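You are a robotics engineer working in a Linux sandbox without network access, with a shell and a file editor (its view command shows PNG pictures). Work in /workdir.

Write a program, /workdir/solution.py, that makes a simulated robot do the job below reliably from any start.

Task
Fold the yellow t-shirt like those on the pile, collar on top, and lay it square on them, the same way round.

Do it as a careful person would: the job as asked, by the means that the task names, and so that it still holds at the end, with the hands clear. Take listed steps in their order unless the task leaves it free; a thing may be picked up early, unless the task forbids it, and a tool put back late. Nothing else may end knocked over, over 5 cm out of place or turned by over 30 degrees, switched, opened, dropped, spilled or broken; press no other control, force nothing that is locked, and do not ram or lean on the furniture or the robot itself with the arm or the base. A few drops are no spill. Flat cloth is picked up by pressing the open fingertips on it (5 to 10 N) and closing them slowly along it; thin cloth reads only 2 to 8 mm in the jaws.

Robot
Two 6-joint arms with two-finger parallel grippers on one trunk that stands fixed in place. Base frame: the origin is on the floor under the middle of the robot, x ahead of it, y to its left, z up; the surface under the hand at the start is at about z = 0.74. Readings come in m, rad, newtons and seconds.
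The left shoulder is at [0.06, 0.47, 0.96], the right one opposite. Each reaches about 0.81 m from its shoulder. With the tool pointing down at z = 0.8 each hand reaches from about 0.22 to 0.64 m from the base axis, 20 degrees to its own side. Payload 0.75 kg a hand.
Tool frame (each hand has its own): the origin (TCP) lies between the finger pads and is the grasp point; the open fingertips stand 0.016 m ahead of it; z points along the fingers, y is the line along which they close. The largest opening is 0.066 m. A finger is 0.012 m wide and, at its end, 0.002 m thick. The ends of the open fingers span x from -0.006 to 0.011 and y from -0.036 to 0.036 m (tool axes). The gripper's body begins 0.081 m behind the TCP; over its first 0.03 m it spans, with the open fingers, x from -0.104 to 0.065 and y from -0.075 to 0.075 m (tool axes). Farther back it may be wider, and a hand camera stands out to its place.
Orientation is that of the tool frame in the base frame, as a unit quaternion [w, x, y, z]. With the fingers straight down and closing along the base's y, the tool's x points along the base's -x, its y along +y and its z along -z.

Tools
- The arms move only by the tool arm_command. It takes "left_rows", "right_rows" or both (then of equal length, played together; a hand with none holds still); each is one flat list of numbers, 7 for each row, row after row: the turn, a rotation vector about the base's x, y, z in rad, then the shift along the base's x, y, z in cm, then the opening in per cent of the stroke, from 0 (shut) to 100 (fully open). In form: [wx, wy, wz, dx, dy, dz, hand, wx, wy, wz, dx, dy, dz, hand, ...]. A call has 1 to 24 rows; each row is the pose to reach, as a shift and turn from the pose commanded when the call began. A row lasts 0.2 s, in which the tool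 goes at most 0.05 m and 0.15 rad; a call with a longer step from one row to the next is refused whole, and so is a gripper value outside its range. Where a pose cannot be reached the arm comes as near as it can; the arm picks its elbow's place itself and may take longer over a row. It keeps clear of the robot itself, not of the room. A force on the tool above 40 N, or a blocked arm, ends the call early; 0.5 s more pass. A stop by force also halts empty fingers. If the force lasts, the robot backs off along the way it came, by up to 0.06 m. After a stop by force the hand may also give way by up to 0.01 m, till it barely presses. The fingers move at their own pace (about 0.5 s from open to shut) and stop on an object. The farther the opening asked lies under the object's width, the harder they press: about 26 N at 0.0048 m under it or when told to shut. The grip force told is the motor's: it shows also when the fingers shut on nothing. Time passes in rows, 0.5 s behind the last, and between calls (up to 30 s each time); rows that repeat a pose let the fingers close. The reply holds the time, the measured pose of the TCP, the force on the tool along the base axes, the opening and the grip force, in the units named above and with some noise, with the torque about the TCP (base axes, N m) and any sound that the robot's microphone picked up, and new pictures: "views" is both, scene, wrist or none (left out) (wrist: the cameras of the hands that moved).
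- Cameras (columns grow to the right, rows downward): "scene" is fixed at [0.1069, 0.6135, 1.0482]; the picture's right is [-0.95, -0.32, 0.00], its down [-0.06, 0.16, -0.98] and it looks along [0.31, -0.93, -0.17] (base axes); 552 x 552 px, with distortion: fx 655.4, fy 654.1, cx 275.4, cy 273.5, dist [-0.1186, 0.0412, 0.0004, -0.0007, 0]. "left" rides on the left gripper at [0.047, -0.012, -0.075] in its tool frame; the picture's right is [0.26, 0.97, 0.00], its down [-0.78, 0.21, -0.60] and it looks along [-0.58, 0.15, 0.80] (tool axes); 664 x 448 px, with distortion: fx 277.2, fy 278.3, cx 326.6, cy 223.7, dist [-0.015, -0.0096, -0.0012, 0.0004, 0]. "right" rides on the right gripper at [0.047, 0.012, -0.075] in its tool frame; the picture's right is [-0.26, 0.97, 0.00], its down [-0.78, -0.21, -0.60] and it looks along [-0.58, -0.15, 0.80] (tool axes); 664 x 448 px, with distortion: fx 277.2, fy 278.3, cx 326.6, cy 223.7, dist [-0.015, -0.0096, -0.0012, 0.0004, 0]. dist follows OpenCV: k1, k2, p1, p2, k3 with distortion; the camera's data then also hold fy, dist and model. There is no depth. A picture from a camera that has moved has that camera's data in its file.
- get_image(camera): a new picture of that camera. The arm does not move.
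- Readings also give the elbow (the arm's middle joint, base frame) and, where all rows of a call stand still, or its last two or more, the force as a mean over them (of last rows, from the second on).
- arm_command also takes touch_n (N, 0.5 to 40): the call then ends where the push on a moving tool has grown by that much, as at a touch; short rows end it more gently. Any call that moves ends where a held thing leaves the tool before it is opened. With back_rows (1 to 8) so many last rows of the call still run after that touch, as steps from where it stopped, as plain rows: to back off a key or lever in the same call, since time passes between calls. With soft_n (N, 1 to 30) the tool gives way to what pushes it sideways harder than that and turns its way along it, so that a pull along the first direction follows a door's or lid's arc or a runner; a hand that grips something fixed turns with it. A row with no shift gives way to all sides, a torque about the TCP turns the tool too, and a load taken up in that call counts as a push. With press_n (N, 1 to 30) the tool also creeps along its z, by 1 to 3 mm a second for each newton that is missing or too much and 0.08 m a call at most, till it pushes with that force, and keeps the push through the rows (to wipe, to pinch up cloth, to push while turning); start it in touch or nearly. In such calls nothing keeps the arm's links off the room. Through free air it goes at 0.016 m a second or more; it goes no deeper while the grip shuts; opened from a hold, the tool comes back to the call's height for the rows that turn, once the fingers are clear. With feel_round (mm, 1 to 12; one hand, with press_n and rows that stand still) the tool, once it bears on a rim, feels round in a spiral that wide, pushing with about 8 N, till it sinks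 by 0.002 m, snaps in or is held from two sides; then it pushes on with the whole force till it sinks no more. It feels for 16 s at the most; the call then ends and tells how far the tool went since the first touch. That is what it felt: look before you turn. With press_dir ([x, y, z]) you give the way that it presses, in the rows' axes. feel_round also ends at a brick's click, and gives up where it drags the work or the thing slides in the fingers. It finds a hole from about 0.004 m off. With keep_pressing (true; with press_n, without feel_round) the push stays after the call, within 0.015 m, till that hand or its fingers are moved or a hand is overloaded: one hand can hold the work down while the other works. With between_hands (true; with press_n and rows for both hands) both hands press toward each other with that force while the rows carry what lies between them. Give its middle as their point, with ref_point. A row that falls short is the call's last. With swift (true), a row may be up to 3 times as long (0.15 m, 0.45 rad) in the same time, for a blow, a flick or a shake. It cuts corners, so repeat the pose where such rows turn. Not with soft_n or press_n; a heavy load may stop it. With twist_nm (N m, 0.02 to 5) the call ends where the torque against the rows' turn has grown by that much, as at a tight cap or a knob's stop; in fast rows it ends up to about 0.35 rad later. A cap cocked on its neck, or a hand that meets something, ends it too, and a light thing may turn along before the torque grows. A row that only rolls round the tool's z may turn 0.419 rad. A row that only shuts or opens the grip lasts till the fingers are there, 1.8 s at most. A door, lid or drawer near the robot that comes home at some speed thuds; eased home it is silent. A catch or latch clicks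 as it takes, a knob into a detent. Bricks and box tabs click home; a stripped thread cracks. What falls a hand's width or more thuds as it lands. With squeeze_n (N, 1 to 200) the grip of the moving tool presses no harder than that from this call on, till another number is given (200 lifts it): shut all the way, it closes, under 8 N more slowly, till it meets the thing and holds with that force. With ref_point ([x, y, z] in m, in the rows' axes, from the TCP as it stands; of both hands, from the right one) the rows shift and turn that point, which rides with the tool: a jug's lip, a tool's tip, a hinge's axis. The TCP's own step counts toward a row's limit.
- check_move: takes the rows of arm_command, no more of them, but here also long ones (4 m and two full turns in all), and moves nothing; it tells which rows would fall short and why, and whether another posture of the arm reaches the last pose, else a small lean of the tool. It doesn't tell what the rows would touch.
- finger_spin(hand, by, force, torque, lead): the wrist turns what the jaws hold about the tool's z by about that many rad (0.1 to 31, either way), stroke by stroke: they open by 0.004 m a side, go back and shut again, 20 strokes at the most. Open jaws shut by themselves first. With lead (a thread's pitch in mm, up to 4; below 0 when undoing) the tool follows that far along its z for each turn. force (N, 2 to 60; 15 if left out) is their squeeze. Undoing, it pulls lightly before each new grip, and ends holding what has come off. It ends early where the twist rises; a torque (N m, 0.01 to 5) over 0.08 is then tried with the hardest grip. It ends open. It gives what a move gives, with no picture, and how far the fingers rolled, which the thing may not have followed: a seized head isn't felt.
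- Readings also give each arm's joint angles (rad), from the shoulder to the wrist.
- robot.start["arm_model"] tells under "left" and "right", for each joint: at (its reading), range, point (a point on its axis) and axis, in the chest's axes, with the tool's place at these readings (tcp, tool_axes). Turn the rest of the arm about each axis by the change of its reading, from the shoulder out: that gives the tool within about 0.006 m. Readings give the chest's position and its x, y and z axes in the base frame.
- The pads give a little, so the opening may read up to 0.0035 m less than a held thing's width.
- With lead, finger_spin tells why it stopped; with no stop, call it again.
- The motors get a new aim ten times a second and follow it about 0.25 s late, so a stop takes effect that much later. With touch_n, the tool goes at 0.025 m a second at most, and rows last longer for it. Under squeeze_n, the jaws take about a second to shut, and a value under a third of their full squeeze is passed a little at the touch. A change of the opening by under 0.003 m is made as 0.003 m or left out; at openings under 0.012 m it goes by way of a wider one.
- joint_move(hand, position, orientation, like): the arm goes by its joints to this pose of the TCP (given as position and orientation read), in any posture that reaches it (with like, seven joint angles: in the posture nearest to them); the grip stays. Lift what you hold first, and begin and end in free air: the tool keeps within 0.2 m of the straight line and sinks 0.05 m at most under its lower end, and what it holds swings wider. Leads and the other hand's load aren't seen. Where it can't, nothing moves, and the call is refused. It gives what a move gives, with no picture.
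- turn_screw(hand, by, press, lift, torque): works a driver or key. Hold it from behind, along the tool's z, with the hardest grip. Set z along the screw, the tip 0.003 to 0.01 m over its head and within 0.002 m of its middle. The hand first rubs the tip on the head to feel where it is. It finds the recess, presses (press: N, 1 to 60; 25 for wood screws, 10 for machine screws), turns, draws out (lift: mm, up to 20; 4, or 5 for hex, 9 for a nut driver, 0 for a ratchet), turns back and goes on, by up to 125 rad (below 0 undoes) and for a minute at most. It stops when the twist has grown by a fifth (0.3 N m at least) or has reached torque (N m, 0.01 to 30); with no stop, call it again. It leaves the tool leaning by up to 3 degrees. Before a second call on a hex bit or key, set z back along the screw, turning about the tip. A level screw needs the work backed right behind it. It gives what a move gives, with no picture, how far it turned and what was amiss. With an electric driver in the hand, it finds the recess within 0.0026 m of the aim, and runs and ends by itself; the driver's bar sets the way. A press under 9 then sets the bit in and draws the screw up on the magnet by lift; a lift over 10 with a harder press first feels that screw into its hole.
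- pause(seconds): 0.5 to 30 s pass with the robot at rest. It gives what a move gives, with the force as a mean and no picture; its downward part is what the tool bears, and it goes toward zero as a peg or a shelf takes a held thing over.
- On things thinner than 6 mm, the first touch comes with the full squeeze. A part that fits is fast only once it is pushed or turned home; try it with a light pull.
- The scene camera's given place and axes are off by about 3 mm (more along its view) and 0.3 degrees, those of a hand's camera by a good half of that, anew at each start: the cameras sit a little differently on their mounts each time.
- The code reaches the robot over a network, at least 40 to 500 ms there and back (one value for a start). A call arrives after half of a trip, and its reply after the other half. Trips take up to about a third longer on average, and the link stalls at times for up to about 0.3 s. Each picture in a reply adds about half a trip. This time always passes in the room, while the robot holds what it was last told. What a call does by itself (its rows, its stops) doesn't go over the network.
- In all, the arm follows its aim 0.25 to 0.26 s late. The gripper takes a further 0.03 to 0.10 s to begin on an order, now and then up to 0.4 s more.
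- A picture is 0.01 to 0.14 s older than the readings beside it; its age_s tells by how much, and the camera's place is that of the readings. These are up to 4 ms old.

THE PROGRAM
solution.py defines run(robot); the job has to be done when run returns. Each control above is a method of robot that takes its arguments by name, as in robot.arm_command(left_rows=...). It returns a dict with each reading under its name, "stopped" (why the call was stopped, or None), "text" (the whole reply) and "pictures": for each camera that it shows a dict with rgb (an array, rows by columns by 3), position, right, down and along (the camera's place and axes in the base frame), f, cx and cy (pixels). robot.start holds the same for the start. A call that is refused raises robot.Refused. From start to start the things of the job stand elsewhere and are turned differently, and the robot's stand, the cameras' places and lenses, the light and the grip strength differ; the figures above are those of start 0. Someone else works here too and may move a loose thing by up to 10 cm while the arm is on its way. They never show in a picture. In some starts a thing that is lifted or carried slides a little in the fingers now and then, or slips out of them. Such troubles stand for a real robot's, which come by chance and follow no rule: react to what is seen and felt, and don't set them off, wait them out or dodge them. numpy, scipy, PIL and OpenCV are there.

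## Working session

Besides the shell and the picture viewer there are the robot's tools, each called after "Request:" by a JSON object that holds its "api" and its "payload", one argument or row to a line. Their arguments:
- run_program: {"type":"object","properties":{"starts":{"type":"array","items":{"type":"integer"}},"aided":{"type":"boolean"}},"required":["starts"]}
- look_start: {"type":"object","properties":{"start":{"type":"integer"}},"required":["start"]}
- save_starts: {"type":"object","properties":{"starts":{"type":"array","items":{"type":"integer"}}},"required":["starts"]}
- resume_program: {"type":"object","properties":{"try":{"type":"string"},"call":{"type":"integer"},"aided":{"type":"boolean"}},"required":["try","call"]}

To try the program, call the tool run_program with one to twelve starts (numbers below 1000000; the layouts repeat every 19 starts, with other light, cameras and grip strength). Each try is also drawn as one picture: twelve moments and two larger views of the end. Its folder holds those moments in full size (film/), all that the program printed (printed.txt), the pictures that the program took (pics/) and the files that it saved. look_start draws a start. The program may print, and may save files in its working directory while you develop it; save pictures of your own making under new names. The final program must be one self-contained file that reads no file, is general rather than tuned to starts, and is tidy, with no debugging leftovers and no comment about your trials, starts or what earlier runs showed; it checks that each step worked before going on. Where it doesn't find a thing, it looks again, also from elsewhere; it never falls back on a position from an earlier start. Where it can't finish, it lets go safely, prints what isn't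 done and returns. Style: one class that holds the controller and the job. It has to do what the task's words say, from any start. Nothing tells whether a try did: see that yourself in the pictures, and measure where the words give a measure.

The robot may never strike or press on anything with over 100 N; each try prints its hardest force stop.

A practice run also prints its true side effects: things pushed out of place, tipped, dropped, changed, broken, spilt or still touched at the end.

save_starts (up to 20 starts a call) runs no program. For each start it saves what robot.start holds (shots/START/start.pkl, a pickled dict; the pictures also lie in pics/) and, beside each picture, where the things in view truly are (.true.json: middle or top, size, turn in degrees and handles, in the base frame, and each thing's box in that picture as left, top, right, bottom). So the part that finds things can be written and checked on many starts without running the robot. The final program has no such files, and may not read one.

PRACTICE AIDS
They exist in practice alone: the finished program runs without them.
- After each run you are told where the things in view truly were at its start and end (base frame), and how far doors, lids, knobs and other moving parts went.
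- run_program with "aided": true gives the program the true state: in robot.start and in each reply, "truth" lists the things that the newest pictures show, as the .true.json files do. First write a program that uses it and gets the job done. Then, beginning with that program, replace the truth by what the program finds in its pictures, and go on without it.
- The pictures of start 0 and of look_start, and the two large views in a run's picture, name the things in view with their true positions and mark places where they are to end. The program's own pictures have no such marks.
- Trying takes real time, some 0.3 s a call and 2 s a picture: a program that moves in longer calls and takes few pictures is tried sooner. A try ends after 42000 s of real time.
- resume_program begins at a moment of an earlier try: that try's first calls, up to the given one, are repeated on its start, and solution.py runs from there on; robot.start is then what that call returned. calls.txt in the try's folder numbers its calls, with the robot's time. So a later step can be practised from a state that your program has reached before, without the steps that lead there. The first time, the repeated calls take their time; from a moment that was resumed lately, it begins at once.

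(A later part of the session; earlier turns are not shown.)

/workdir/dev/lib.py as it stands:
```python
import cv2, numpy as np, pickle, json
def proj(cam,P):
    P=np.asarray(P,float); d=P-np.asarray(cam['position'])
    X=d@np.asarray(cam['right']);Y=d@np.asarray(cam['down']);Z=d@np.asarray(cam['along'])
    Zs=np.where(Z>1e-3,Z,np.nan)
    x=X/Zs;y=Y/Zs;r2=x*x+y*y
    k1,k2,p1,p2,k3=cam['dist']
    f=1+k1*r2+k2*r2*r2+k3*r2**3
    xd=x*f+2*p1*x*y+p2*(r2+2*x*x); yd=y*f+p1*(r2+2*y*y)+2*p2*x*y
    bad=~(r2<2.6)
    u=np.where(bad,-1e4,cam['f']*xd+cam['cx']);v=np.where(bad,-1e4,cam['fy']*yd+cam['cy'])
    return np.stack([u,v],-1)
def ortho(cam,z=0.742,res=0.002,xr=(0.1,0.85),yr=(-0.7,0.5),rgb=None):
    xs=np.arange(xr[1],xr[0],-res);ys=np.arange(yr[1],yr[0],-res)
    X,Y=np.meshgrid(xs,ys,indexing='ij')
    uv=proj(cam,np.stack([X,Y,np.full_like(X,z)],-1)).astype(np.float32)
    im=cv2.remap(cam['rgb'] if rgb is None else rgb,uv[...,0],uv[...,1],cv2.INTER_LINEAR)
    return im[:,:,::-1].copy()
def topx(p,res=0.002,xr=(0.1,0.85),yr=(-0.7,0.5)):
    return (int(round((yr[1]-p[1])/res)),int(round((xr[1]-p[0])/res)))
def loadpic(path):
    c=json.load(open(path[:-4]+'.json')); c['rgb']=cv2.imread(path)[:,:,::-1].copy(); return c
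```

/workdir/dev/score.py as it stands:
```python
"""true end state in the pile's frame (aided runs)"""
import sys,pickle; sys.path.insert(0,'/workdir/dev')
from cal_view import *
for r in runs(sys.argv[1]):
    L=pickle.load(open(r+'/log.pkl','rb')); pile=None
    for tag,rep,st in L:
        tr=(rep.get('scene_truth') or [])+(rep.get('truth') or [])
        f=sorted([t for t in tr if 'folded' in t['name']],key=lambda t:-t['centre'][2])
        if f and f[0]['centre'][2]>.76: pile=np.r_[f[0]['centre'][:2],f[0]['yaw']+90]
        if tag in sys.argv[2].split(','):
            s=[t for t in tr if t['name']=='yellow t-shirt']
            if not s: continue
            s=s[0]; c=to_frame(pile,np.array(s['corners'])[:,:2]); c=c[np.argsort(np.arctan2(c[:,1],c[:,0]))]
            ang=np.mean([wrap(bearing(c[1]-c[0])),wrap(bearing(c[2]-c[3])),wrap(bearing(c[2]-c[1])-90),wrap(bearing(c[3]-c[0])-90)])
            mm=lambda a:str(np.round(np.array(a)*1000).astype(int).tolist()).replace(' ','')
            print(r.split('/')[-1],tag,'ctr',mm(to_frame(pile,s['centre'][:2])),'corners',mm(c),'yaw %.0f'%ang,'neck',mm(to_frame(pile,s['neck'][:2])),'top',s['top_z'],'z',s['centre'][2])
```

```bash
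cd /workdir && sed -n 520,1022p dev/core.py
```

```text
            if 0.02 < area.sum() * self.CELL ** 2 < 0.1 and seen[self.widened(area, 0.004)].all():
                return area
        return None

    def pile_height(self, views, area):
        """The height at which the views show the same pattern on the pile's top."""
        top = ~self.widened(~area, 0.015)
        heights, likeness = np.arange(0.008, 0.12, 0.003), []
        for height in heights:
            common = top & np.all([self.from_above(view, view.free, height) > 0.99 for view in views], axis=0)
            greys = [cv2.GaussianBlur(self.from_above(view, view.grey, height), (0, 0), 2)[common] for view in views]
            likeness.append(np.corrcoef(greys)[0, 1] if common.sum() > top.sum() / 3 else 0)
        return heights[np.argmax(likeness)] if max(likeness) > 0.5 else None

    def find_pile(self, views):
        """Measures the pile. Its frame points to the collars, at the narrower of its two ends."""
        for offset in self.OFFSETS:
            views = self.look("pile", offset) if any(offset) else views
            area = self.pile_area(views[1], 0.03)
            height = None if area is None else self.pile.height if self.pile else self.pile_height(views, area)
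            area = self.pile_area(views[1], height - 0.008) if height else None
            if area is not None:
                cells = self.cells(area)
                _, size, angle = cv2.minAreaRect(cells.astype(np.float32) * 1000)
                angle += 90 if size[1] > size[0] else 0
                along = cells @ heading(angle)
                angle += 180 if np.sum(along > along.max() - 0.012) > np.sum(along < along.min() + 0.012) else 0
                self.pile = self.measure(area, angle)
                self.pile.height, self.pile.view = height, views[1]
                return
        raise Trouble("the pile isn't to be seen")

    def pattern(self, view, frame, height):
        """The light and dark on the top of a folded shirt."""
        grey = cv2.GaussianBlur(self.from_above(view, view.grey, height), (0, 0), 6)
        grid = np.mgrid[-0.09:0.091:0.01, -0.05:0.051:0.01].reshape(2, -1).T
        return grey[tuple(np.round((to_table(frame, grid) - self.MAP_CORNER) / self.CELL).astype(int).T)]

    def place_on_pile(self, view):
        """The packet's frame in the pile's, from where it makes the pile's outline larger."""
        def outline(some_view):
            pieces = [hull(piece) for piece in self.patches(self.cloth_map([some_view], self.pile.height + 0.012)[0])]
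            if not pieces:
                raise Trouble("the pile isn't to be seen")
            return min((to_frame(self.pile.frame, piece) for piece in pieces), key=lambda piece: np.linalg.norm(piece.mean(0)))

        bearings = np.arange(0, 360, 7.5)
        before, now = extents(outline(self.pile.view), bearings), extents(outline(view), bearings)
        shifts, turns = np.mgrid[-0.06:0.061:0.002, -0.06:0.151:0.002].reshape(2, -1).T, np.arange(-25, 26)
        packets = [extents(self.folded.outline, bearings - by) for by in turns]
        misses = np.array([((np.maximum(before, packet + shifts @ heading(bearings)) - now) ** 2).mean(1) for packet in packets])
        cost = misses + 0.01 * ((shifts ** 2).sum(1) + (0.002 * turns[:, None]) ** 2)
        by, shift = np.unravel_index(cost.argmin(), cost.shape)
        if np.sqrt(misses[by, shift]) > 0.011 or abs(turns[by]) == turns.max():
            raise Trouble("the shirt has come apart on the pile")
        return np.r_[shifts[shift], turns[by]]

    # ------------------------------------------------------------------ handling cloth

    def hover(self, paths, thickness):
        """Takes the hands to just over the cloth and makes sure that nobody has moved it."""
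        self.move(paths, hold=1, **({"views": "wrist"} if self.wary else {}))
        if self.wary and not all(self.still_there(self.take(hand), thickness / 2) for hand in paths):
            before = self.cells(self.cloth).mean(0)
            self.withdraw()
            self.survey(packet=thickness > 0.015)
            self.frame = self.frame + np.r_[self.cells(self.cloth).mean(0) - before, 0]
            raise Trouble("the shirt seems to have been moved")

    def press(self, paths, force, **options):
        self.move(paths, press_n=force, press_dir=[0, 0, -1], **options)

    @staticmethod
    def grip(anchor, outward, rotation, opening, spare=0.0):
        """A pinch: one finger rests at the anchor, the other comes from this bearing, both go so far beyond."""
        return SimpleNamespace(anchor=anchor, outward=outward, rotation=rotation, opening=opening, spare=spare)

    def pinch(self, grips, thickness, force=7):
        """Pinches up the cloth's edge: one finger rests on the cloth and the other slides in from the table."""
        def half_gap(grip):
            """From the resting fingertip to the middle between the open ones."""
            axis = grip.rotation[:, 1]
            return axis * np.sign(axis[:2] @ heading(grip.outward)) * grip.opening / 200 * self.STROKE

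        def over(grip, height):
            reach = half_gap(grip)
            return self.above(grip.anchor + reach[:2], height + abs(reach[2]), grip.rotation), grip.rotation, grip.opening

        def shut(hand, grip):
            """The lower fingertip keeps its height."""
            reach = half_gap(grip)
            return self.aim[hand][0] - np.r_[reach[:2] + grip.spare * heading(grip.outward), abs(reach[2])], None, 0

        self.hover({hand: [over(grip, 0.06)] for hand, grip in grips.items()}, thickness)
        for _ in range(self.TRIES):
            self.settle({hand: [over(grip, 0.013)] for hand, grip in grips.items()}, step=0.025)
            self.press({hand: [STAY] for hand in grips}, force, rows=6)
            self.press({hand: [shut(hand, grip)] for hand, grip in grips.items()}, force, rows=7, hold=1)
            grips = {hand: grip for hand, grip in grips.items() if not self.holds(hand)}
            if not grips:
                return
            for grip in grips.values():
                wider = min(0.007, (1 - grip.opening / 100) * self.STROKE)
                grip.anchor = grip.anchor - wider * heading(grip.outward)
                grip.opening, grip.spare = grip.opening + 100 * wider / self.STROKE, grip.spare + 0.007 - wider
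            self.move({hand: [(self.aim[hand][0] + 0.02 * UP, None, grip.opening), over(grip, 0.045)]
                       for hand, grip in grips.items()}, rows=2)
        raise Trouble("the fingers get no hold of the cloth")

    def holds(self, hand, least=0.0008):
        return self.reading[hand + "_grip_width"] > least

    def carry(self, paths, **options):
        self.move(paths, **options)
        if not all(self.holds(hand) for hand in paths):
            raise Trouble("the cloth has slipped out of the fingers")

    def let_go(self, ways):
        """Opens the hands and takes them along steps (shift in the shirt's frame, rise, opening) from where they are."""
        paths = {}
        for hand, way in ways.items():
            position, rotation, _ = self.aim[hand]
            tips = position + self.TIP * rotation[:, 2]
            paths[hand] = [self.pose(hand, to_table(np.r_[tips[:2], self.frame[2]], (u, v)), tips[2] - self.table + rise,
                                     rotation, opening) for u, v, rise, opening in way]
        self.move(paths, step=0.03)

    def withdraw(self):
        """Puts down whatever the hands hold, opens them and lifts them clear."""
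        for hand in HANDS:
            position, rotation = self.true_pose(hand)
            self.aim[hand] = (position, rotation, self.aim[hand][2])
            if self.aim[hand][2] == 0 and self.holds(hand):
                floor = self.pile.height if cv2.pointPolygonTest(
                    hull(self.cells(self.widened(self.pile.area, 0.05))), self.tips(hand).tolist(), False) > 0 else 0
                self.settle({hand: [(np.r_[position[:2], min(position[2], self.table + floor + 0.06)], None, None)]})
        self.settle({hand: [(None, None, 60)] for hand in HANDS}, rows=3)
        self.move({hand: [(np.r_[self.aim[hand][0][:2], max(self.aim[hand][0][2], self.table + 0.15)], None, None)]
                   for hand in HANDS})

    def shove(self, way, yaw, height):
        """Slides the cloth with the right hand's open fingertips. way: places, and the turn made by then."""
        hand = "right"

        def at(place, by, level):
            rotation = self.level(hand, place, yaw + by)
            return self.above(place, level, rotation), rotation, 100

        self.hover({hand: [self.pose(hand, way[0][0] - [0, 0.04], 0.22, down(yaw / 2), 100), at(*way[0], height + 0.06)]}, 2 * height)
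        self.settle({hand: [at(*way[0], height + 0.007)]}, step=0.025)
        self.press({hand: [STAY]}, 3, rows=4)
        low = self.aim[hand][0][2] + self.TIP * self.aim[hand][1][2, 2] - self.table
        self.press({hand: [at(place, by, low) for place, by in way[1:]]}, 3, step=0.03, rows=2, hold=1)
        place, by = way[-1]
        self.settle({hand: [at(place, by, height + 0.06), self.pose(hand, place - [0.02, 0.03], 0.2, down((yaw + by) / 2), 100)]})

    # ------------------------------------------------------------------ the job

    def achieve(self, act, fault):
        """Acts till a new look finds no fault. After a mishap the hands let go before they look."""
        for attempt in range(self.TRIES):
            self.wary = attempt == 0
            try:
                act()
            except Trouble as mishap:
                print(f"Looking again: {mishap}.")
                self.withdraw()
            found = fault()
            if not found:
                return
        raise Trouble(found)

    def find_shirt_and_pile(self):
        views = [self.take(hand) for hand in HANDS]
        for offset in self.OFFSETS:
            views += self.look("near", offset) + self.look("pile", offset) + self.look("table", offset)
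            frame, shape, cover = self.rough_frame(views[-2:])
            if cover > 0.6 and self.calibrate(views, frame, shape) > 0.85:
                self.cloth = self.filled(to_table(self.frame, self.outline(self.shape)))
                self.yellow = self.cloth
                return self.find_pile(views[-4:-2])
            views, self.errors = [], {hand: np.zeros(12) for hand in HANDS}
        raise Trouble("no flat T-shirt is to be seen")

    def slide_flat_shirt(self):
        """Draws the flat shirt, by the end that leads, to where both hands reach its corners."""
        length = self.shape[self.NECK, 0]
        shifts = [to_table(self.FLAT_PLACE, (u, 0)) - to_table(self.frame, (u, 0)) for u in (0, length)]
        by_collar = shifts[0][0] > 0 if abs(shifts[0][0]) > 0.015 else abs(shifts[1][1]) > abs(shifts[0][1])
        spots = {hand: ((0.78 if by_collar else 0.22) * length, SIDE[hand] * 0.78 * self.shape[self.HEM, 1]) for hand in HANDS}
        starts = {hand: to_table(self.frame, spot) for hand, spot in spots.items()}
        ends = {hand: to_table(self.FLAT_PLACE, spot) for hand, spot in spots.items()}
        turned = {hand: self.pose(hand, 1.1 * ends[hand] - 0.1 * starts[hand], 0.0, down(0), 0)[1] for hand in HANDS}
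        self.hover({hand: [self.pose(hand, starts[hand], 0.07, turned[hand], 0)] for hand in HANDS}, 0.003)
        self.settle({hand: [self.pose(hand, starts[hand], 0.012, turned[hand], 0)] for hand in HANDS}, step=0.03)
        self.press({hand: [STAY] for hand in HANDS}, 4, rows=4)
        self.press({hand: [(self.aim[hand][0] + np.r_[1.1 * (ends[hand] - starts[hand]), 0], None, None)] for hand in HANDS},
                   4, rows=5, hold=1)
        self.let_go({hand: [(0, 0, 0.03, 0), (-0.03, 0.03 * SIDE[hand], 0.09, 50)] for hand in HANDS})

    def flat_shirt_fault(self):
        views = self.survey()
        moments = cv2.moments(self.outline(self.shape).astype(np.float32))
        guess = np.r_[self.cells(self.cloth).mean(0) - heading(self.frame[2]) * moments["m10"] / moments["m00"], self.frame[2]]
        self.frame, share = self.fit_frame(views, guess)
        if share < 0.7:
            self.frame, share = self.fit_frame(views, self.rough_frame(views, self.shape)[0])
        if share < 0.5:
            raise Trouble("the shirt no longer lies flat")
        return None if self.in_flat_place() else "the flat shirt won't slide into the hands' reach"

    def in_flat_place(self):
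        return np.all(np.abs(self.frame - self.FLAT_PLACE) < [0.02, 0.035, 7])

    def side_spots(self, near):
        """Where a side is taken, in the shirt's frame: the near hand at the cuff, the far hand at the hem's corner."""
        side = SIDE[near]
        low, high = self.shape[[self.CUFF_LOW, self.CUFF_HIGH]] * [1, side]
        slant = bearing(high - low)
        along, across = self.CORNER_BITE
        return {near: (low + high) / 2 - self.CUFF_BITE * heading(slant + 90 * side),
                OTHER[near]: np.array([along, side * (self.shape[self.HEM, 1] - across)])}, slant

    def still_out(self, near):
        """The hands whose parts of this side lie unfolded."""
        points = self.cloth_points()
        return [hand for hand, spot in self.side_spots(near)[0].items()
                if np.sum(np.linalg.norm(points - spot, axis=1) < 0.01) * self.CELL ** 2 > 0.00015]

    def fold_side(self, near, lines):
        """Folds in the near hand's side. lines: how far from the middle, at the hem and at the sleeve."""
        far, side, angle, hands = OTHER[near], SIDE[near], self.frame[2], self.still_out(near)
        if not hands:
            return
        spots, slant = self.side_spots(near)
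        cuff, corner = to_table(self.frame, [spots[near], spots[far]])
        yaw, diagonal = angle + 55 * side, angle + 145 * side
        grips = {near: self.grip(cuff, angle + slant + 90 * side, self.level(near, cuff, angle + slant), 60),
                 far: self.grip(corner, diagonal, self.level(far, corner + 0.018 * heading(diagonal), yaw), 54)}
        approach = {near: self.pose(near, cuff, 0.14, down(angle + slant), 60),
                    far: self.pose(far, to_table(self.frame, (0.045, 0.05 * side)), 0.14, down(yaw), 60)}
        self.move({hand: [approach[hand]] for hand in hands})
        self.pinch({hand: grips[hand] for hand in hands}, 0.003)

        def bow(hand, line, rise, end_height, over, turned):
            flap, start = abs(spots[hand][1]) - line - 0.003, self.tips(hand)
            return [self.pose(hand, start + part * (2 * flap + over) * heading(angle - 90 * side),
                              0.002 + rise * flap * np.sin(np.pi * part) + end_height * part, turned(part), 0)
                    for part in np.linspace(0, 1, 7)[1:]]

        first, last = turn_between(down(yaw), grips[far].rotation), turn_between(np.eye(3), tilt(28, angle + 90 * side))
        bows = {near: (lines[1], 0.75, 0.03, -0.008, lambda part: down(angle + slant * (1 - 2 * part))),
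                far: (lines[0], 0.9, 0.022, 0.001,
                      lambda part: turn(first + part * (last - first)) @ down(yaw - side * part * 82))}
        self.carry({hand: bow(hand, *bows[hand]) for hand in hands}, step=0.028)
        self.settle({hand: [STAY] for hand in hands})
        sweeps = {near: [(0, 0, 0.002, 35), (-0.002, -0.004, 0.004, 45), (-0.012, -0.025, 0.01, 45),
                         (-0.02, -0.025, 0.04, 45), (-0.05, -0.01, 0.11, 60)],
                  far: [(0, 0, 0.002, 25), (0, -0.004, 0.004, 40), (-0.006, -0.018, 0.01, 40),
                        (-0.006, -0.022, 0.04, 40), (0.02, -0.08, 0.1, 60)]}
        self.let_go({hand: np.array(sweeps[hand]) * [1, side, 1, 1] for hand in hands})

    def side_fault(self, near):
        """Looks at the side just folded; the frame follows the part of the outline that still lies flat."""
        views = self.survey()
        if near == "right" or self.still_out(near):
            self.frame = self.fit_frame(views, self.frame, SIDE["left"])[0]
        if self.still_out(near):
            return f"the shirt's {near} side won't fold in"
        if np.percentile(self.cloth_points()[:, 1] * SIDE[near], 99) > self.pile.width / 2 + 0.06:
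            raise Trouble(f"the shirt's {near} side lies crumpled")
        return None

    def fold_sides(self):
        """The folds are aimed a little wide, because each flap draws the shirt along."""
        lines = self.pile.width / 2 + np.array([0.008, 0.011])

        def first_side():
            if len(self.still_out("right")) == 2 and not self.in_flat_place():
                self.achieve(self.slide_flat_shirt, self.flat_shirt_fault)
            self.fold_side("right", lines)

        self.achieve(first_side, lambda: self.side_fault("right"))
        points = self.cloth_points()
        creases = np.array([-self.span(points, 0, part * self.shape[self.NECK, 0])[0] for part in (0.09, 0.72)])
        second = lines - 0.003 + np.clip((lines - 0.013 - creases) / 2, -0.005, 0.005)
        self.achieve(lambda: self.fold_side("left", second), lambda: self.side_fault("left"))
        self.measure_folded()

    def measure_folded(self):
        self.folded = self.measure(self.cloth, self.frame[2])
        self.frame = self.folded.frame

    def draw_strip(self):
        """Draws the strip, by the end that leads, to where the hands reach its shoulders."""
        goal = np.array([self.COLLAR_X - self.folded.length / 2, 0.0, 0.0])
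        spot = (np.sign(goal[0] - self.frame[0]) * (self.folded.length / 2 - 0.12), 0)
        start, end = to_table(self.frame, spot), to_table(goal, spot)
        self.shove([(start, 0), (start + [1.06, 1.0] * (end - start), -self.frame[2] / 2)], self.frame[2], 0.004)

    def strip_fault(self):
        self.survey()
        self.measure_folded()
        return None if self.strip_in_place() else "the strip won't slide into the hands' reach"

    def strip_in_place(self):
        return np.all(np.abs(np.r_[to_table(self.frame, (self.folded.length / 2, 0)), self.frame[2]] - [self.COLLAR_X, 0, 0])
                      < [0.014, 0.025, 8])

    def fold_collar(self):
        """Both hands take the shoulders, lift them, which draws the hem outward, and lay them on the hem."""
        if not self.strip_in_place():
            self.achieve(self.draw_strip, self.strip_fault)
        angle, points, length = self.frame[2], self.cloth_points(), self.folded.length
        (bite, inset), first_slant, last_slant = self.SHOULDER_BITE, 30, -15
        right, left = self.span(points, 0, length / 2 - 0.035)
        spread, grips, spots = (left - right) / 2 - inset, {}, {}

        def turned(hand, slant, aside, ahead):
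            outward = angle + SIDE[hand] * slant
            return tilt(ahead, outward) @ tilt(aside, outward - 90 * SIDE[hand]) @ down(outward + 90 * SIDE[hand])

        for hand, side in SIDE.items():
            v = (left + right) / 2 + side * spread
            spots[hand] = np.array([self.span(points, 1, v + 0.008 * side)[1] - bite, v])
            anchor, outward = to_table(self.frame, spots[hand]), angle + side * first_slant
            aside = next((lean for lean in range(32, 42) if self.reaches(
                hand, anchor + 0.02 * heading(outward), 0.0, turned(hand, first_slant, lean, -5))), 42)
            grips[hand] = self.grip(anchor, outward, turned(hand, first_slant, aside, -5), 100 * (bite + 0.018) / self.STROKE)
        self.move({hand: [self.pose(hand, to_table(self.frame, spots[hand] + [-0.06, 0.07 * SIDE[hand]]), 0.15, grip.rotation, 70)]
                   for hand, grip in grips.items()})
        self.pinch(grips, 0.01)

        def follow(steps, **options):
            """steps: the middle between the hands, their height, and how they are slanted and leaned."""
            self.carry({hand: [self.pose(hand, to_table(self.frame, (u, v + side * (spread + 0.006))), height,
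                                         turned(hand, slant, 32, ahead), 0) for u, v, height, slant, ahead in steps]
                        for hand, side in SIDE.items()}, step=0.032, **options)

        start, middle = np.mean(list(spots.values()), axis=0)
        follow([(start - 0.005, middle, 0.05, first_slant, 0), (start - 0.005, 0, 0.56 * length, 0, 10)], hold=1, views="wrist")
        pieces = self.patches(self.cloth_map([self.take(hand) for hand in HANDS], 0.004)[0])
        if not pieces:
            raise Trouble("the hem isn't to be seen")
        points = to_frame(self.frame, self.cells(self.filled(pieces[0])))
        hem = np.median([self.span(points, 1, v)[0] for v in np.linspace(-0.05, 0.05, 5)])
        middle = self.span(points, 0, hem + 0.03).mean() - self.CREEP
        fold, end = hem + length / 2 - 0.01, hem + bite - 0.005
        follow([(fold + (end - fold) * np.sin(part * np.pi / 2), middle * (1 + part) / 2,
                 0.035 * part + 0.41 * length * np.cos(part * np.pi / 2), last_slant * part, 10)
                for part in np.linspace(0, 1, 6)])
        self.settle({hand: [STAY] for hand in HANDS})
        back, out = 0.015 * heading(-last_slant)
        sweep = np.array([(0, 0, 0.002, 35), (-0.3 * back, 0.3 * out, 0.004, 45), (-back, out, 0.012, 45),
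                          (-back, out + 0.012, 0.04, 45), (0.04, 0.1, 0.1, 60)])
        self.let_go({hand: sweep * [1, side, 1, 1] for hand, side in SIDE.items()})

    def collar_fault(self):
        """Looks whether the strip has become a packet; its frame then points to the collar."""
        views = self.survey(packet=True)
        self.measure_folded()
        share = self.folded.length / self.shape[self.NECK, 0]
        if share > 0.85:
            self.strip_fault()
            return "the shoulders won't fold down"
        if abs(share - 0.5) > 0.12 or abs(self.folded.width - self.pile.width) > 0.07:
            raise Trouble("the shirt has folded up askew")
        self.frame = self.frame + [0, 0, 180]
        self.find_pile(views)
        return None

    def stage(self):
        """The place beside the pile from which the packet is lifted."""
        x, y = to_table(self.pile.frame, (0, (self.pile.width + self.folded.width) / 2 + 0.07))
        return np.array([max(x, self.PACKET_X), y + 0.3 * max(self.PACKET_X - x, 0)])

    def turn_packet(self):
        """Turns the packet the pile's way round and slides it beside the pile. The cloth lags behind the fingers."""
        by = wrap(self.pile.frame[2] - self.frame[2] + 50) - 50
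        by += np.clip(by / 5, -10, 10)
        pivot = np.array([0.41, max(-0.06, self.pile.frame[1] + 0.3)])
        turning = [(pivot, by * part / 6) for part in (1, 3, 5)] if abs(by) > 30 else []
        start, self.frame = self.frame[:2], np.r_[self.stage(), self.pile.frame[2]]
        self.shove([(start, 0), *turning, (self.frame[:2], by)], -by / 2, 0.011)
        self.cloth = self.filled(to_table(self.frame, self.folded.outline))

    def packet_fault(self):
        """Looks whether the packet lies beside the pile, and the same way round."""
        views = self.survey(packet=True)
        self.measure_folded()
        self.find_pile(views)
        own, model = self.pattern(views[1], self.frame, 0.02), self.pattern(self.pile.view, self.pile.frame, self.pile.height)
        if np.corrcoef(own[::-1], model)[0, 1] > max(np.corrcoef(own, model)[0, 1], 0.1) + 0.4:
            self.frame = self.frame + [0, 0, 180]
        if np.linalg.norm(self.frame[:2] - self.stage()) > 0.045 or abs(wrap(self.frame[2] - self.pile.frame[2])) > 16:
            return "the packet won't turn the pile's way round"
        return None

    def lift_side(self, along):
        """Pinches the packet's right side and lifts it a little. Gives how much of its width the fingers have taken.

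        If only the upper half has come, that is put back, and the next pinch will be deeper."""
        hand, angle = "right", self.frame[2]
        bite = self.bites.pop(0)
        edge = np.median([self.span(self.cloth_points(), 0, u)[0] for u in np.linspace(-0.05, 0.07, 7)])
        anchor = to_table(self.frame, (along, edge + bite))
        self.move({hand: [self.pose(hand, anchor, 0.16, down(angle), 100)]})
        leaned = tilt(6, angle + 90) @ self.level(hand, anchor, angle)
        self.pinch({hand: self.grip(anchor, angle - 90, leaned, 100, spare=0.003)}, 0.03, force=9)
        place = self.tips(hand) + 0.015 * heading(self.pile.frame[2] - 90)
        self.carry({hand: [self.pose(hand, place, 0.05, down(self.pile.frame[2]), 0)]}, step=0.025)
        if self.bites and not self.holds(hand, self.BOTH_HALVES):
            self.carry({hand: [self.pose(hand, place, 0.025, down(angle), 0)]}, step=0.025)
            self.release_side()
            raise Trouble("the fingers have only the packet's upper half")
        return bite

    def release_side(self):
        """Opens the right hand and brushes the pinched fold outward."""
        self.settle({"right": [STAY]})
        self.let_go({"right": [(0, 0, 0.001, 35), (0, -0.005, 0.002, 45), (0, -0.02, 0.008, 45), (0, -0.02, 0.04, 45),
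                               (0, 0, 0.14, 100)]})

    def lay_on_pile(self):
        """Draws the packet by its right side up onto the pile.

        The hand stays high till the trailing edge is on top, so that the pile isn't dragged along."""
        hand, pile, along = "right", self.pile, 0.014
        trail = self.folded.width - self.lift_side(along) + 0.014
        u, v = to_frame(pile.frame, self.tips(hand))
        goal, left, low, high = along + 0.004, self.folded.width / 2, pile.height + 0.025, pile.height + 0.09

        def across(height):
            """Where the hand is at this height when the trailing edge lies at the pile's left edge."""
            return left - np.sqrt(trail ** 2 - (height - low) ** 2) + 0.022 * (height - low) / (high - low)

        way = [((u + goal) / 2, v - 0.03, 0.75 * high), (goal, left + 0.02, high)]
        way += [(goal, across(height), height) for height in np.linspace(high, low, 3)]
        self.carry({hand: [self.pose(hand, to_table(pile.frame, (u, v)), height, down(pile.frame[2]), 0)
                           for u, v, height in way]}, step=0.025)
        self.frame = pile.frame
        self.release_side()

    def laying_fault(self):
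        view = self.look("pile")[1]
        beside = self.cloth_map([view], 0.011)[0] & self.cloth & ~self.widened(self.pile.area, 0.04)
        if beside.sum() > 0.5 * self.cloth.sum():
            self.frame = self.folded.frame
            self.packet_fault()
            return "the packet won't come up onto the pile"
        self.fit = self.place_on_pile(view)
        return None

    def nudge(self):
        """Pushes the shirt toward the pile's middle, and some way beyond, since its layers give."""
        shift, by = -self.fit[:2], -self.fit[2]
        beyond = 0.02 * shift / max(np.linalg.norm(shift), 0.02)
        self.wary = False
        self.shove([(to_table(self.pile.frame, -shift), 0), (to_table(self.pile.frame, beyond), by + np.clip(by, -8, 8))],
                   self.pile.frame[2] - by, self.pile.height + 0.018)

    def square_fault(self):
        self.fit = self.place_on_pile(self.look("pile")[1])
        return None if np.all(np.abs(self.fit) < [0.021, 0.021, 11]) else "the shirt won't slide square onto the pile"

    def pat(self, spot):
        def over(height):
            place = to_table(self.pile.frame, self.fit[:2] + spot)
            return {"right": [self.pose("right", place, self.pile.height + height, down(self.pile.frame[2]), 60)]}

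        self.move(over(0.085))
        self.settle(over(0.022), step=0.025)
        self.press({"right": [STAY]}, 3, rows=4)
        self.settle(over(0.085), step=0.03)

    def tidy_up(self):
        """Pats down the shirt's sides, which the lift has arched, and sets it square if it isn't."""
        for spot in self.PATS:
            self.pat(spot)
        if self.square_fault():
            self.achieve(self.nudge, self.square_fault)

    def run(self):
        steps = [("finding the shirt and the pile", self.find_shirt_and_pile),
                 ("drawing the shirt into reach", lambda: self.achieve(self.slide_flat_shirt, self.flat_shirt_fault)),
                 ("folding in the sides", self.fold_sides),
                 ("folding the collar end over", lambda: self.achieve(self.fold_collar, self.collar_fault)),
                 ("turning it the pile's way round", lambda: self.achieve(self.turn_packet, self.packet_fault)),
                 ("laying it on the pile", lambda: self.achieve(self.lay_on_pile, self.laying_fault)),
                 ("smoothing and squaring it", self.tidy_up)]
        for number, (_, step) in enumerate(steps):
            try:
                step()
            except (Trouble, self.robot.Refused) as trouble:
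                print(f"Not done, because {trouble}: {', '.join(name for name, _ in steps[number:])}.")
                with suppress(Trouble, self.robot.Refused):
                    self.withdraw()
                return
        print("The shirt lies folded on the pile.")


def run(robot):
    ShirtFolder(robot).run()
```

```bash
cd /workdir && export OMP_NUM_THREADS=1 && for d in 81 83 87 89 91 93 94 79 76 77 80 84; do echo "== $d"; grep -E '^(pinch3|pinch4|hung|laid|packet|lay|sq)' runs/023_start$d/notes.txt | cut -c1-110 | tr '\n' ';'; echo; done; python3 dev/score.py '023_*' sq1,end; python3 dev/t12.py '023_*'; python3 dev/cal_view.py '023_*' 300 sq2:right:pile:.055 /4
```

```text
== 81
pinch3 t=93 [0.0034,0.0062];hung t=96 [0.0032,0.0036];laid t=99 [0.0032,0.0036];packet t=106 [0.402,-0.011,181.031,0.21,0.195] None;pinch4 t=138 [0.0086];lay1 t=139 [0.0082];lay2 t=143 [0.0084];sq1 t=150 [0.004,0.0,3.0];sq2 t=179 [0.002,-0.002,3.0];
== 83
pinch3 t=107 [0.0061,0.0049];hung t=109 [0.0034,0.003];laid t=113 [0.0034,0.0027];packet t=121 [0.387,0.006,183.92,0.215,0.199] None;pinch4 t=159 [0.0091];lay1 t=160 [0.0087];lay2 t=164 [0.0087];sq1 t=172 [0.006,0.002,3.0];sq2 t=207 [0.006,0.002,3.0];
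== 87
pinch3 t=99 [0.005,0.0041];hung t=102 [0.0045,0.0038];laid t=105 [0.0043,0.0038];packet t=113 [0.393,0.003,182.36,0.207,0.21] None;pinch4 t=147 [0.0083];lay1 t=148 [0.0079];lay2 t=152 [0.0079];sq1 t=159 [0.012,0.002,-1.0];sq2 t=192 [0.01,0.0,-1.0];
== 89
pinch3 t=93 [0.0042,0.0055];hung t=95 [0.0038,0.0027];laid t=99 [0.0038,0.0027];packet t=106 [0.398,-0.008,180.936,0.213,0.197] None;pinch4 t=137 [0.0084];lay1 t=138 [0.0082];lay2 t=142 [0.0082];sq1 t=149 [0.006,0.002,-1.0];sq2 t=180 [0.006,0.002,-1.0];
== 91
pinch3 t=97 [0.0052,0.006];hung t=100 [0.0029,0.0026];laid t=104 [0.0029,0.0023];packet t=111 [0.397,-0.006,183.684,0.212,0.201] None;pinch4 t=145 [0.0083];lay1 t=146 [0.0078];lay2 t=150 [0.0078];sq1 t=157 [0.004,0.006,4.0];sq2 t=188 [0.004,0.006,4.0];
== 93
pinch3 t=99 [0.0031,0.0036];hung t=102 [0.0029,0.0034];laid t=106 [0.0029,0.0034];packet t=112 [0.399,-0.007,183.506,0.213,0.2] None;pinch4 t=146 [0.0082];lay1 t=148 [0.0077];lay2 t=152 [0.0077];sq1 t=159 [0.014,0.004,-4.0];sq2 t=192 [0.014,0.004,-5.0];
== 94
pinch3 t=98 [0.0055,0.004];hung t=100 [0.0029,0.0035];laid t=104 [0.0029,0.0036];packet t=111 [0.4,0.006,181.936,0.209,0.203] None;pinch4 t=144 [0.0107];lay1 t=146 [0.0104];lay2 t=150 [0.0104];sq1 t=156 [0.014,0.0,-2.0];sq2 t=188 [0.014,0.0,-2.0];
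== 79
pinch3 t=96 [0.0044,0.0051];hung t=98 [0.0037,0.0044];laid t=102 [0.0037,0.0044];packet t=109 [0.407,-0.021,177.394,0.213,0.204] None;pinch4 t=142 [0.0095];lay1 t=143 [0.0092];lay2 t=147 [0.0092];sq1 t=154 [0.008,0.0,3.0];sq2 t=185 [0.006,-0.002,3.0];
== 76
pinch3 t=104 [0.004,0.0029];hung t=107 [0.0036,0.0029];laid t=111 [0.0036,0.0029];packet t=118 [0.398,-0.003,181.692,0.212,0.198] None;pinch4 t=155 [0.0083];lay1 t=156 [0.0079];lay2 t=160 [0.0079];sq1 t=168 [0.006,-0.002,0.0];sq2 t=204 [0.006,-0.002,0.0];
== 77
pinch3 t=92 [0.0045,0.0036];hung t=94 [0.0025,0.0034];laid t=98 [0.0025,0.0034];packet t=105 [0.387,-0.001,184.951,0.205,0.204] None;pinch4 t=135 [0.0078];lay1 t=136 [0.0076];lay2 t=140 [0.0076];sq1 t=147 [0.012,0.006,-3.0];sq2 t=177 [0.012,0.004,-3.0];
== 80
pinch3 t=102 [0.0034,0.0048];hung t=105 [0.0026,0.0041];laid t=109 [0.0026,0.0041];packet t=116 [0.402,-0.015,179.618,0.208,0.197] None;pinch4 t=150 [0.0091];lay1 t=152 [0.0089];lay2 t=156 [0.0089];sq1 t=163 [0.006,0.002,0.0];sq2 t=197 [0.006,0.0,0.0];
== 84
pinch3 t=99 [0.0035,0.0053];hung t=102 [0.0032,0.0028];laid t=106 [0.0032,0.0028];packet t=113 [0.387,-0.009,184.39,0.211,0.2] None;pinch4 t=148 [0.0088];lay1 t=149 [0.008];lay2 t=153 [0.008];sq1 t=160 [0.0,-0.012,5.0];sq2 t=192 [-0.004,-0.016,3.0];
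023_start76 sq1 ctr [-2,-1] corners [[-98,-90],[97,-98],[95,96],[-103,86]] yaw 1 neck [100,-10] top 0.825 z 0.795
023_start76 end ctr [-3,-2] corners [[-100,-90],[99,-99],[90,100],[-103,86]] yaw 1 neck [100,-11] top 0.815 z 0.794
023_start77 sq1 ctr [-1,3] corners [[-80,-87],[98,-95],[100,105],[-89,98]] yaw 0 neck [104,-7] top 0.83 z 0.796
023_start77 end ctr [-1,4] corners [[-88,-79],[99,-96],[100,105],[-89,98]] yaw -1 neck [105,-5] top 0.821 z 0.794
023_start79 sq1 ctr [-3,-2] corners [[-91,-101],[102,-84],[93,92],[-106,88]] yaw 3 neck [104,2] top 0.827 z 0.796
023_start79 end ctr [-4,-3] corners [[-96,-100],[103,-84],[86,95],[-106,88]] yaw 4 neck [103,4] top 0.816 z 0.794
023_start80 sq1 ctr [0,-1] corners [[-87,-90],[99,-92],[98,101],[-101,83]] yaw 2 neck [101,-1] top 0.825 z 0.796
023_start80 end ctr [-1,-1] corners [[-89,-90],[96,-95],[97,102],[-102,83]] yaw 2 neck [101,-2] top 0.815 z 0.794
023_start81 sq1 ctr [-3,-5] corners [[-87,-101],[97,-87],[93,89],[-105,85]] yaw 3 neck [105,-2] top 0.829 z 0.796
023_start81 end ctr [-5,-5] corners [[-94,-101],[98,-86],[88,91],[-105,85]] yaw 3 neck [105,-2] top 0.817 z 0.794
023_start83 sq1 ctr [-4,-3] corners [[-89,-94],[84,-103],[92,102],[-107,88]] yaw 1 neck [104,0] top 0.829 z 0.796
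023_start83 end ctr [-5,-3] corners [[-90,-94],[85,-105],[88,103],[-107,88]] yaw 1 neck [104,1] top 0.815 z 0.794
023_start84 sq1 ctr [-6,-1] corners [[-76,-102],[108,-81],[86,100],[-111,81]] yaw 8 neck [102,-1] top 0.835 z 0.797
023_start84 end ctr [-7,-3] corners [[-82,-106],[105,-88],[84,99],[-112,82]] yaw 6 neck [103,-1] top 0.82 z 0.795
023_start87 sq1 ctr [2,-1] corners [[-90,-95],[108,-82],[95,99],[-97,93]] yaw 3 neck [111,6] top 0.821 z 0.795
023_start87 end ctr [1,-1] corners [[-93,-95],[88,-103],[95,99],[-97,93]] yaw -0 neck [111,6] top 0.816 z 0.793
023_start89 sq1 ctr [-2,4] corners [[-91,-92],[102,-80],[99,97],[-100,95]] yaw 2 neck [103,-7] top 0.824 z 0.795
023_start89 end ctr [-3,5] corners [[-93,-91],[100,-83],[99,97],[-101,94]] yaw 2 neck [103,-7] top 0.818 z 0.794
023_start91 sq1 ctr [-8,2] corners [[-79,-92],[103,-85],[86,103],[-109,81]] yaw 6 neck [97,-3] top 0.829 z 0.797
023_start91 end ctr [-9,2] corners [[-84,-92],[102,-86],[86,103],[-109,82]] yaw 5 neck [98,-1] top 0.82 z 0.794
023_start93 sq1 ctr [-2,4] corners [[-92,-82],[101,-94],[96,101],[-97,101]] yaw -0 neck [109,-6] top 0.827 z 0.795
023_start93 end ctr [-4,4] corners [[-94,-84],[98,-96],[96,101],[-98,102]] yaw -1 neck [107,-6] top 0.816 z 0.793
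023_start94 sq1 ctr [-1,-2] corners [[-88,-89],[99,-98],[98,97],[-99,86]] yaw 1 neck [108,-8] top 0.824 z 0.797
023_start94 end ctr [-2,-2] corners [[-92,-88],[97,-98],[98,98],[-99,86]] yaw 0 neck [107,-7] top 0.817 z 0.795
023_start76     -5    -8    -5    -9   -11   -11    26   -41     0     2    -4    -1     0    19   -49     1    -2    -1
023_start77    -11    -6   -11    -7   -15    -7    20   -46     2    -6     1    -3     0    12   -49    -1     2     7
023_start79     -2    -1    -2     0    -1    -0    25   -40    -0    -2   -10    -1    -0    21   -50     3    -2    -1
023_start80     -2    -3    -8   -10   -10    -5    21   -38     3     4    -2    -3     0    18   -47     2    -1    -1
023_start81      8     2     6    -0     4    -3    27   -40    -0     0    -9    -0     0    17   -52     4    -8    -4
023_start83      8     0     6    -2    10     1    28   -41    -1    -1     1     0     0    20   -51     2    -2    -1
023_start84     -4    -7    -8   -12    -3   -10    24   -38     3     8   -15    -3     0    17   -49     6    -7    -1
023_start87      3     3     2     1     6     7    20   -46     1     3     0    -2    -0    19   -57    -1     4     0
023_start89     -4   -11    -4   -14    -9   -14    24   -49     2    -2    76    -3    -0    14   -48     1    -3     8
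023_start91     -0    -5    -2    -8   -12   -12    35   -44    -1     2   -15     0     0    20   -51     4   -14     6
023_start93     -1    -4    -2    -4    -5    -8    32   -44     2     0   -18    -3     0    18   -48    -1    -8     7
023_start94    -14    -8   -13   -10   -14    -6    30   -37     4     1   -12    -4     0    18   -51     0    -5    -4
               shP   nkP   shS   nkS   shE   nkE gripU gripV   t-v   t-p   stU  gYaw  eYaw  endU  endV   YAW     U     V
mean          -2.1  -3.8  -3.4  -6.2  -5.0  -5.7  25.9 -42.1   1.3   0.6  -0.7  -1.8   0.1  17.7 -50.1   1.7  -3.9   1.3
sd             6.2   4.2   5.9   4.9   7.8   5.9   4.4   3.6   1.5   3.3  24.0   1.5   0.2   2.5   2.6   2.1   4.6   4.2
r(yaw)        0.32  0.06  0.20 -0.09  0.17 -0.19  0.25  0.48 -0.33  0.46 -0.22  0.39  0.65  0.34  0.20  1.00 -0.62 -0.32
```

View /workdir/dev/s.png

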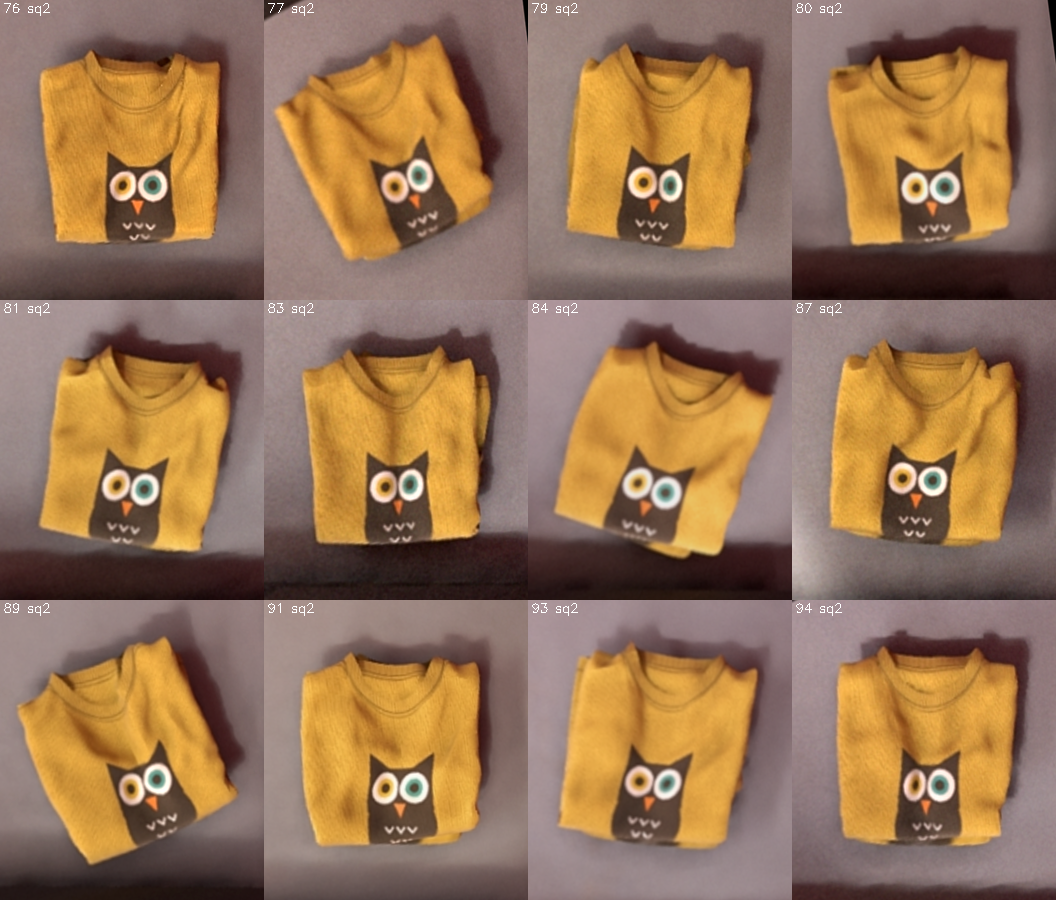

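View /workdir/runs/023_start84/film.png

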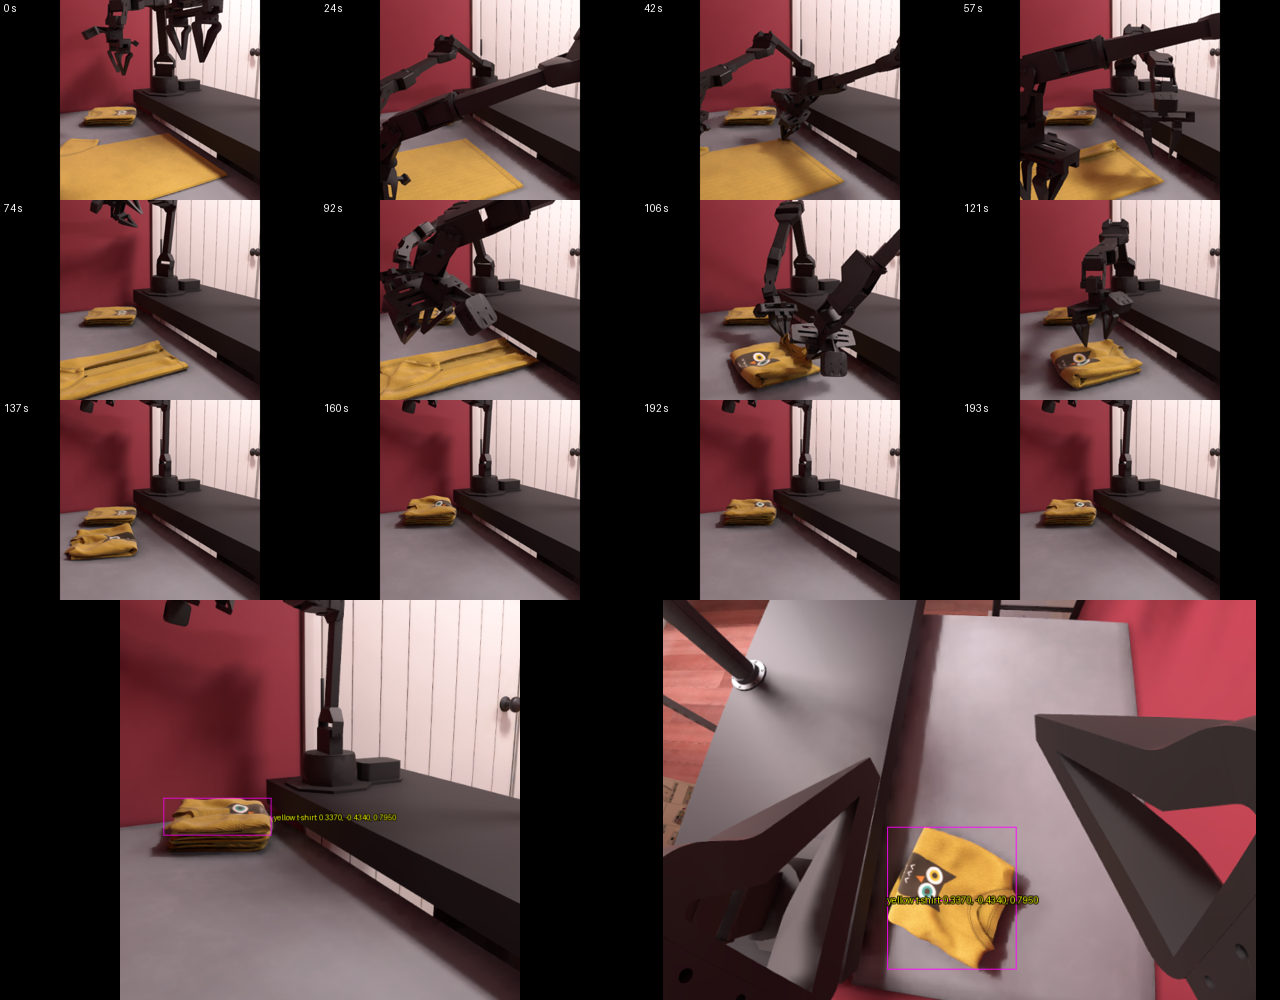

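```bash
cd /workdir && ls runs/023_start84 runs/023_start84/film && ls runs/023_start84/pics | tail -5 && cat dev/score.py && cat dev/base.py | head -30
```

```text
runs/023_start84:
calls.txt
film
film.png
log.pkl
notes.txt
pics
printed.txt
solution.py
trace.txt

runs/023_start84/film:
00_0s.png
01_24s.png
02_42s.png
03_57s.png
04_74s.png
05_92s.png
06_106s.png
07_121s.png
08_137s.png
09_160s.png
10_192s.png
11_193s.png
110_right.png
112_scene.json
112_scene.png
113_scene.json
113_scene.png
"""true end state in the pile's frame (aided runs)"""
import sys,pickle; sys.path.insert(0,'/workdir/dev')
from cal_view import *
for r in runs(sys.argv[1]):
    L=pickle.load(open(r+'/log.pkl','rb')); pile=None
    for tag,rep,st in L:
        tr=(rep.get('scene_truth') or [])+(rep.get('truth') or [])
        f=sorted([t for t in tr if 'folded' in t['name']],key=lambda t:-t['centre'][2])
        if f and f[0]['centre'][2]>.76: pile=np.r_[f[0]['centre'][:2],f[0]['yaw']+90]
        if tag in sys.argv[2].split(','):
            s=[t for t in tr if t['name']=='yellow t-shirt']
            if not s: continue
            s=s[0]; c=to_frame(pile,np.array(s['corners'])[:,:2]); c=c[np.argsort(np.arctan2(c[:,1],c[:,0]))]
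            ang=np.mean([wrap(bearing(c[1]-c[0])),wrap(bearing(c[2]-c[3])),wrap(bearing(c[2]-c[1])-90),wrap(bearing(c[3]-c[0])-90)])
            mm=lambda a:str(np.round(np.array(a)*1000).astype(int).tolist()).replace(' ','')
            print(r.split('/')[-1],tag,'ctr',mm(to_frame(pile,s['centre'][:2])),'corners',mm(c),'yaw %.0f'%ang,'neck',mm(to_frame(pile,s['neck'][:2])),'top',s['top_z'],'z',s['centre'][2])
import numpy as np, cv2, pickle, time
from scipy.spatial.transform import Rotation as Rot
DOWN=np.diag([-1.,1,-1])
def ori(yaw=0,lean=0,leandir=0):
    a=np.radians(leandir); ax=np.array([np.sin(a),-np.cos(a),0])
    return Rot.from_rotvec(ax*np.radians(lean)).as_matrix()@Rot.from_euler('z',yaw,degrees=True).as_matrix()@DOWN
def qmat(q): return Rot.from_quat([q[1],q[2],q[3],q[0]]).as_matrix()
def rv(R): return Rot.from_matrix(R).as_rotvec()
class Bot:
    def __init__(s,robot):
        s.r=robot; s.last=robot.start; s.cmd={}; s.grip={}; s.n=0; s.log=[]; s.t0=time.time(); s.f=open('trace.txt','w')
        for h in ('left','right'):
            s.cmd[h]=s.pose(h); s.grip[h]=100 if s.last[h+'_grip_width']>0.02 else 0
    def pose(s,h): return np.array(s.last[h+'_position']),qmat(s.last[h+'_orientation'])
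    def note(s,tag,rep,hs=('left','right')):
        s.last={**s.last,**rep}
        s.log.append((tag,{k:v for k,v in rep.items()},{h:s.cmd[h] for h in s.cmd}))
        t=f"[{tag}] t={rep.get('time')} real={time.time()-s.t0:.0f} stop={rep.get('stopped')}"
        for h in hs:
            p,R=s.pose(h)
            t+=f"\n    {h[0]} p={p.round(4)} cmd-p={((s.cmd[h][0]-p)*1000).round(1)} dR={np.degrees(rv(s.cmd[h][1]@R.T)).round(1)} F={s.last[h+'_contact_force']} w={s.last[h+'_grip_width']} g={s.last[h+'_grip_force']}"
        s.f.write(t+'\n'); s.f.flush()
    def save(s): pickle.dump(s.log,open('log.pkl','wb'))
    def go(s,tag='',v=0.04,w=0.13,minrows=1,hold=0,views=None,**kw):
        paths={h:kw.pop(h) for h in ('left','right') if h in kw}
        paths={h:(p if isinstance(p,list) else [p]) for h,p in paths.items()}
        K=len(next(iter(paths.values())))
        cur={h:(*s.cmd[h],s.grip[h]) for h in paths}; seq={h:[] for h in paths}
        for k in range(K):
            tgt={}; n=minrows
```

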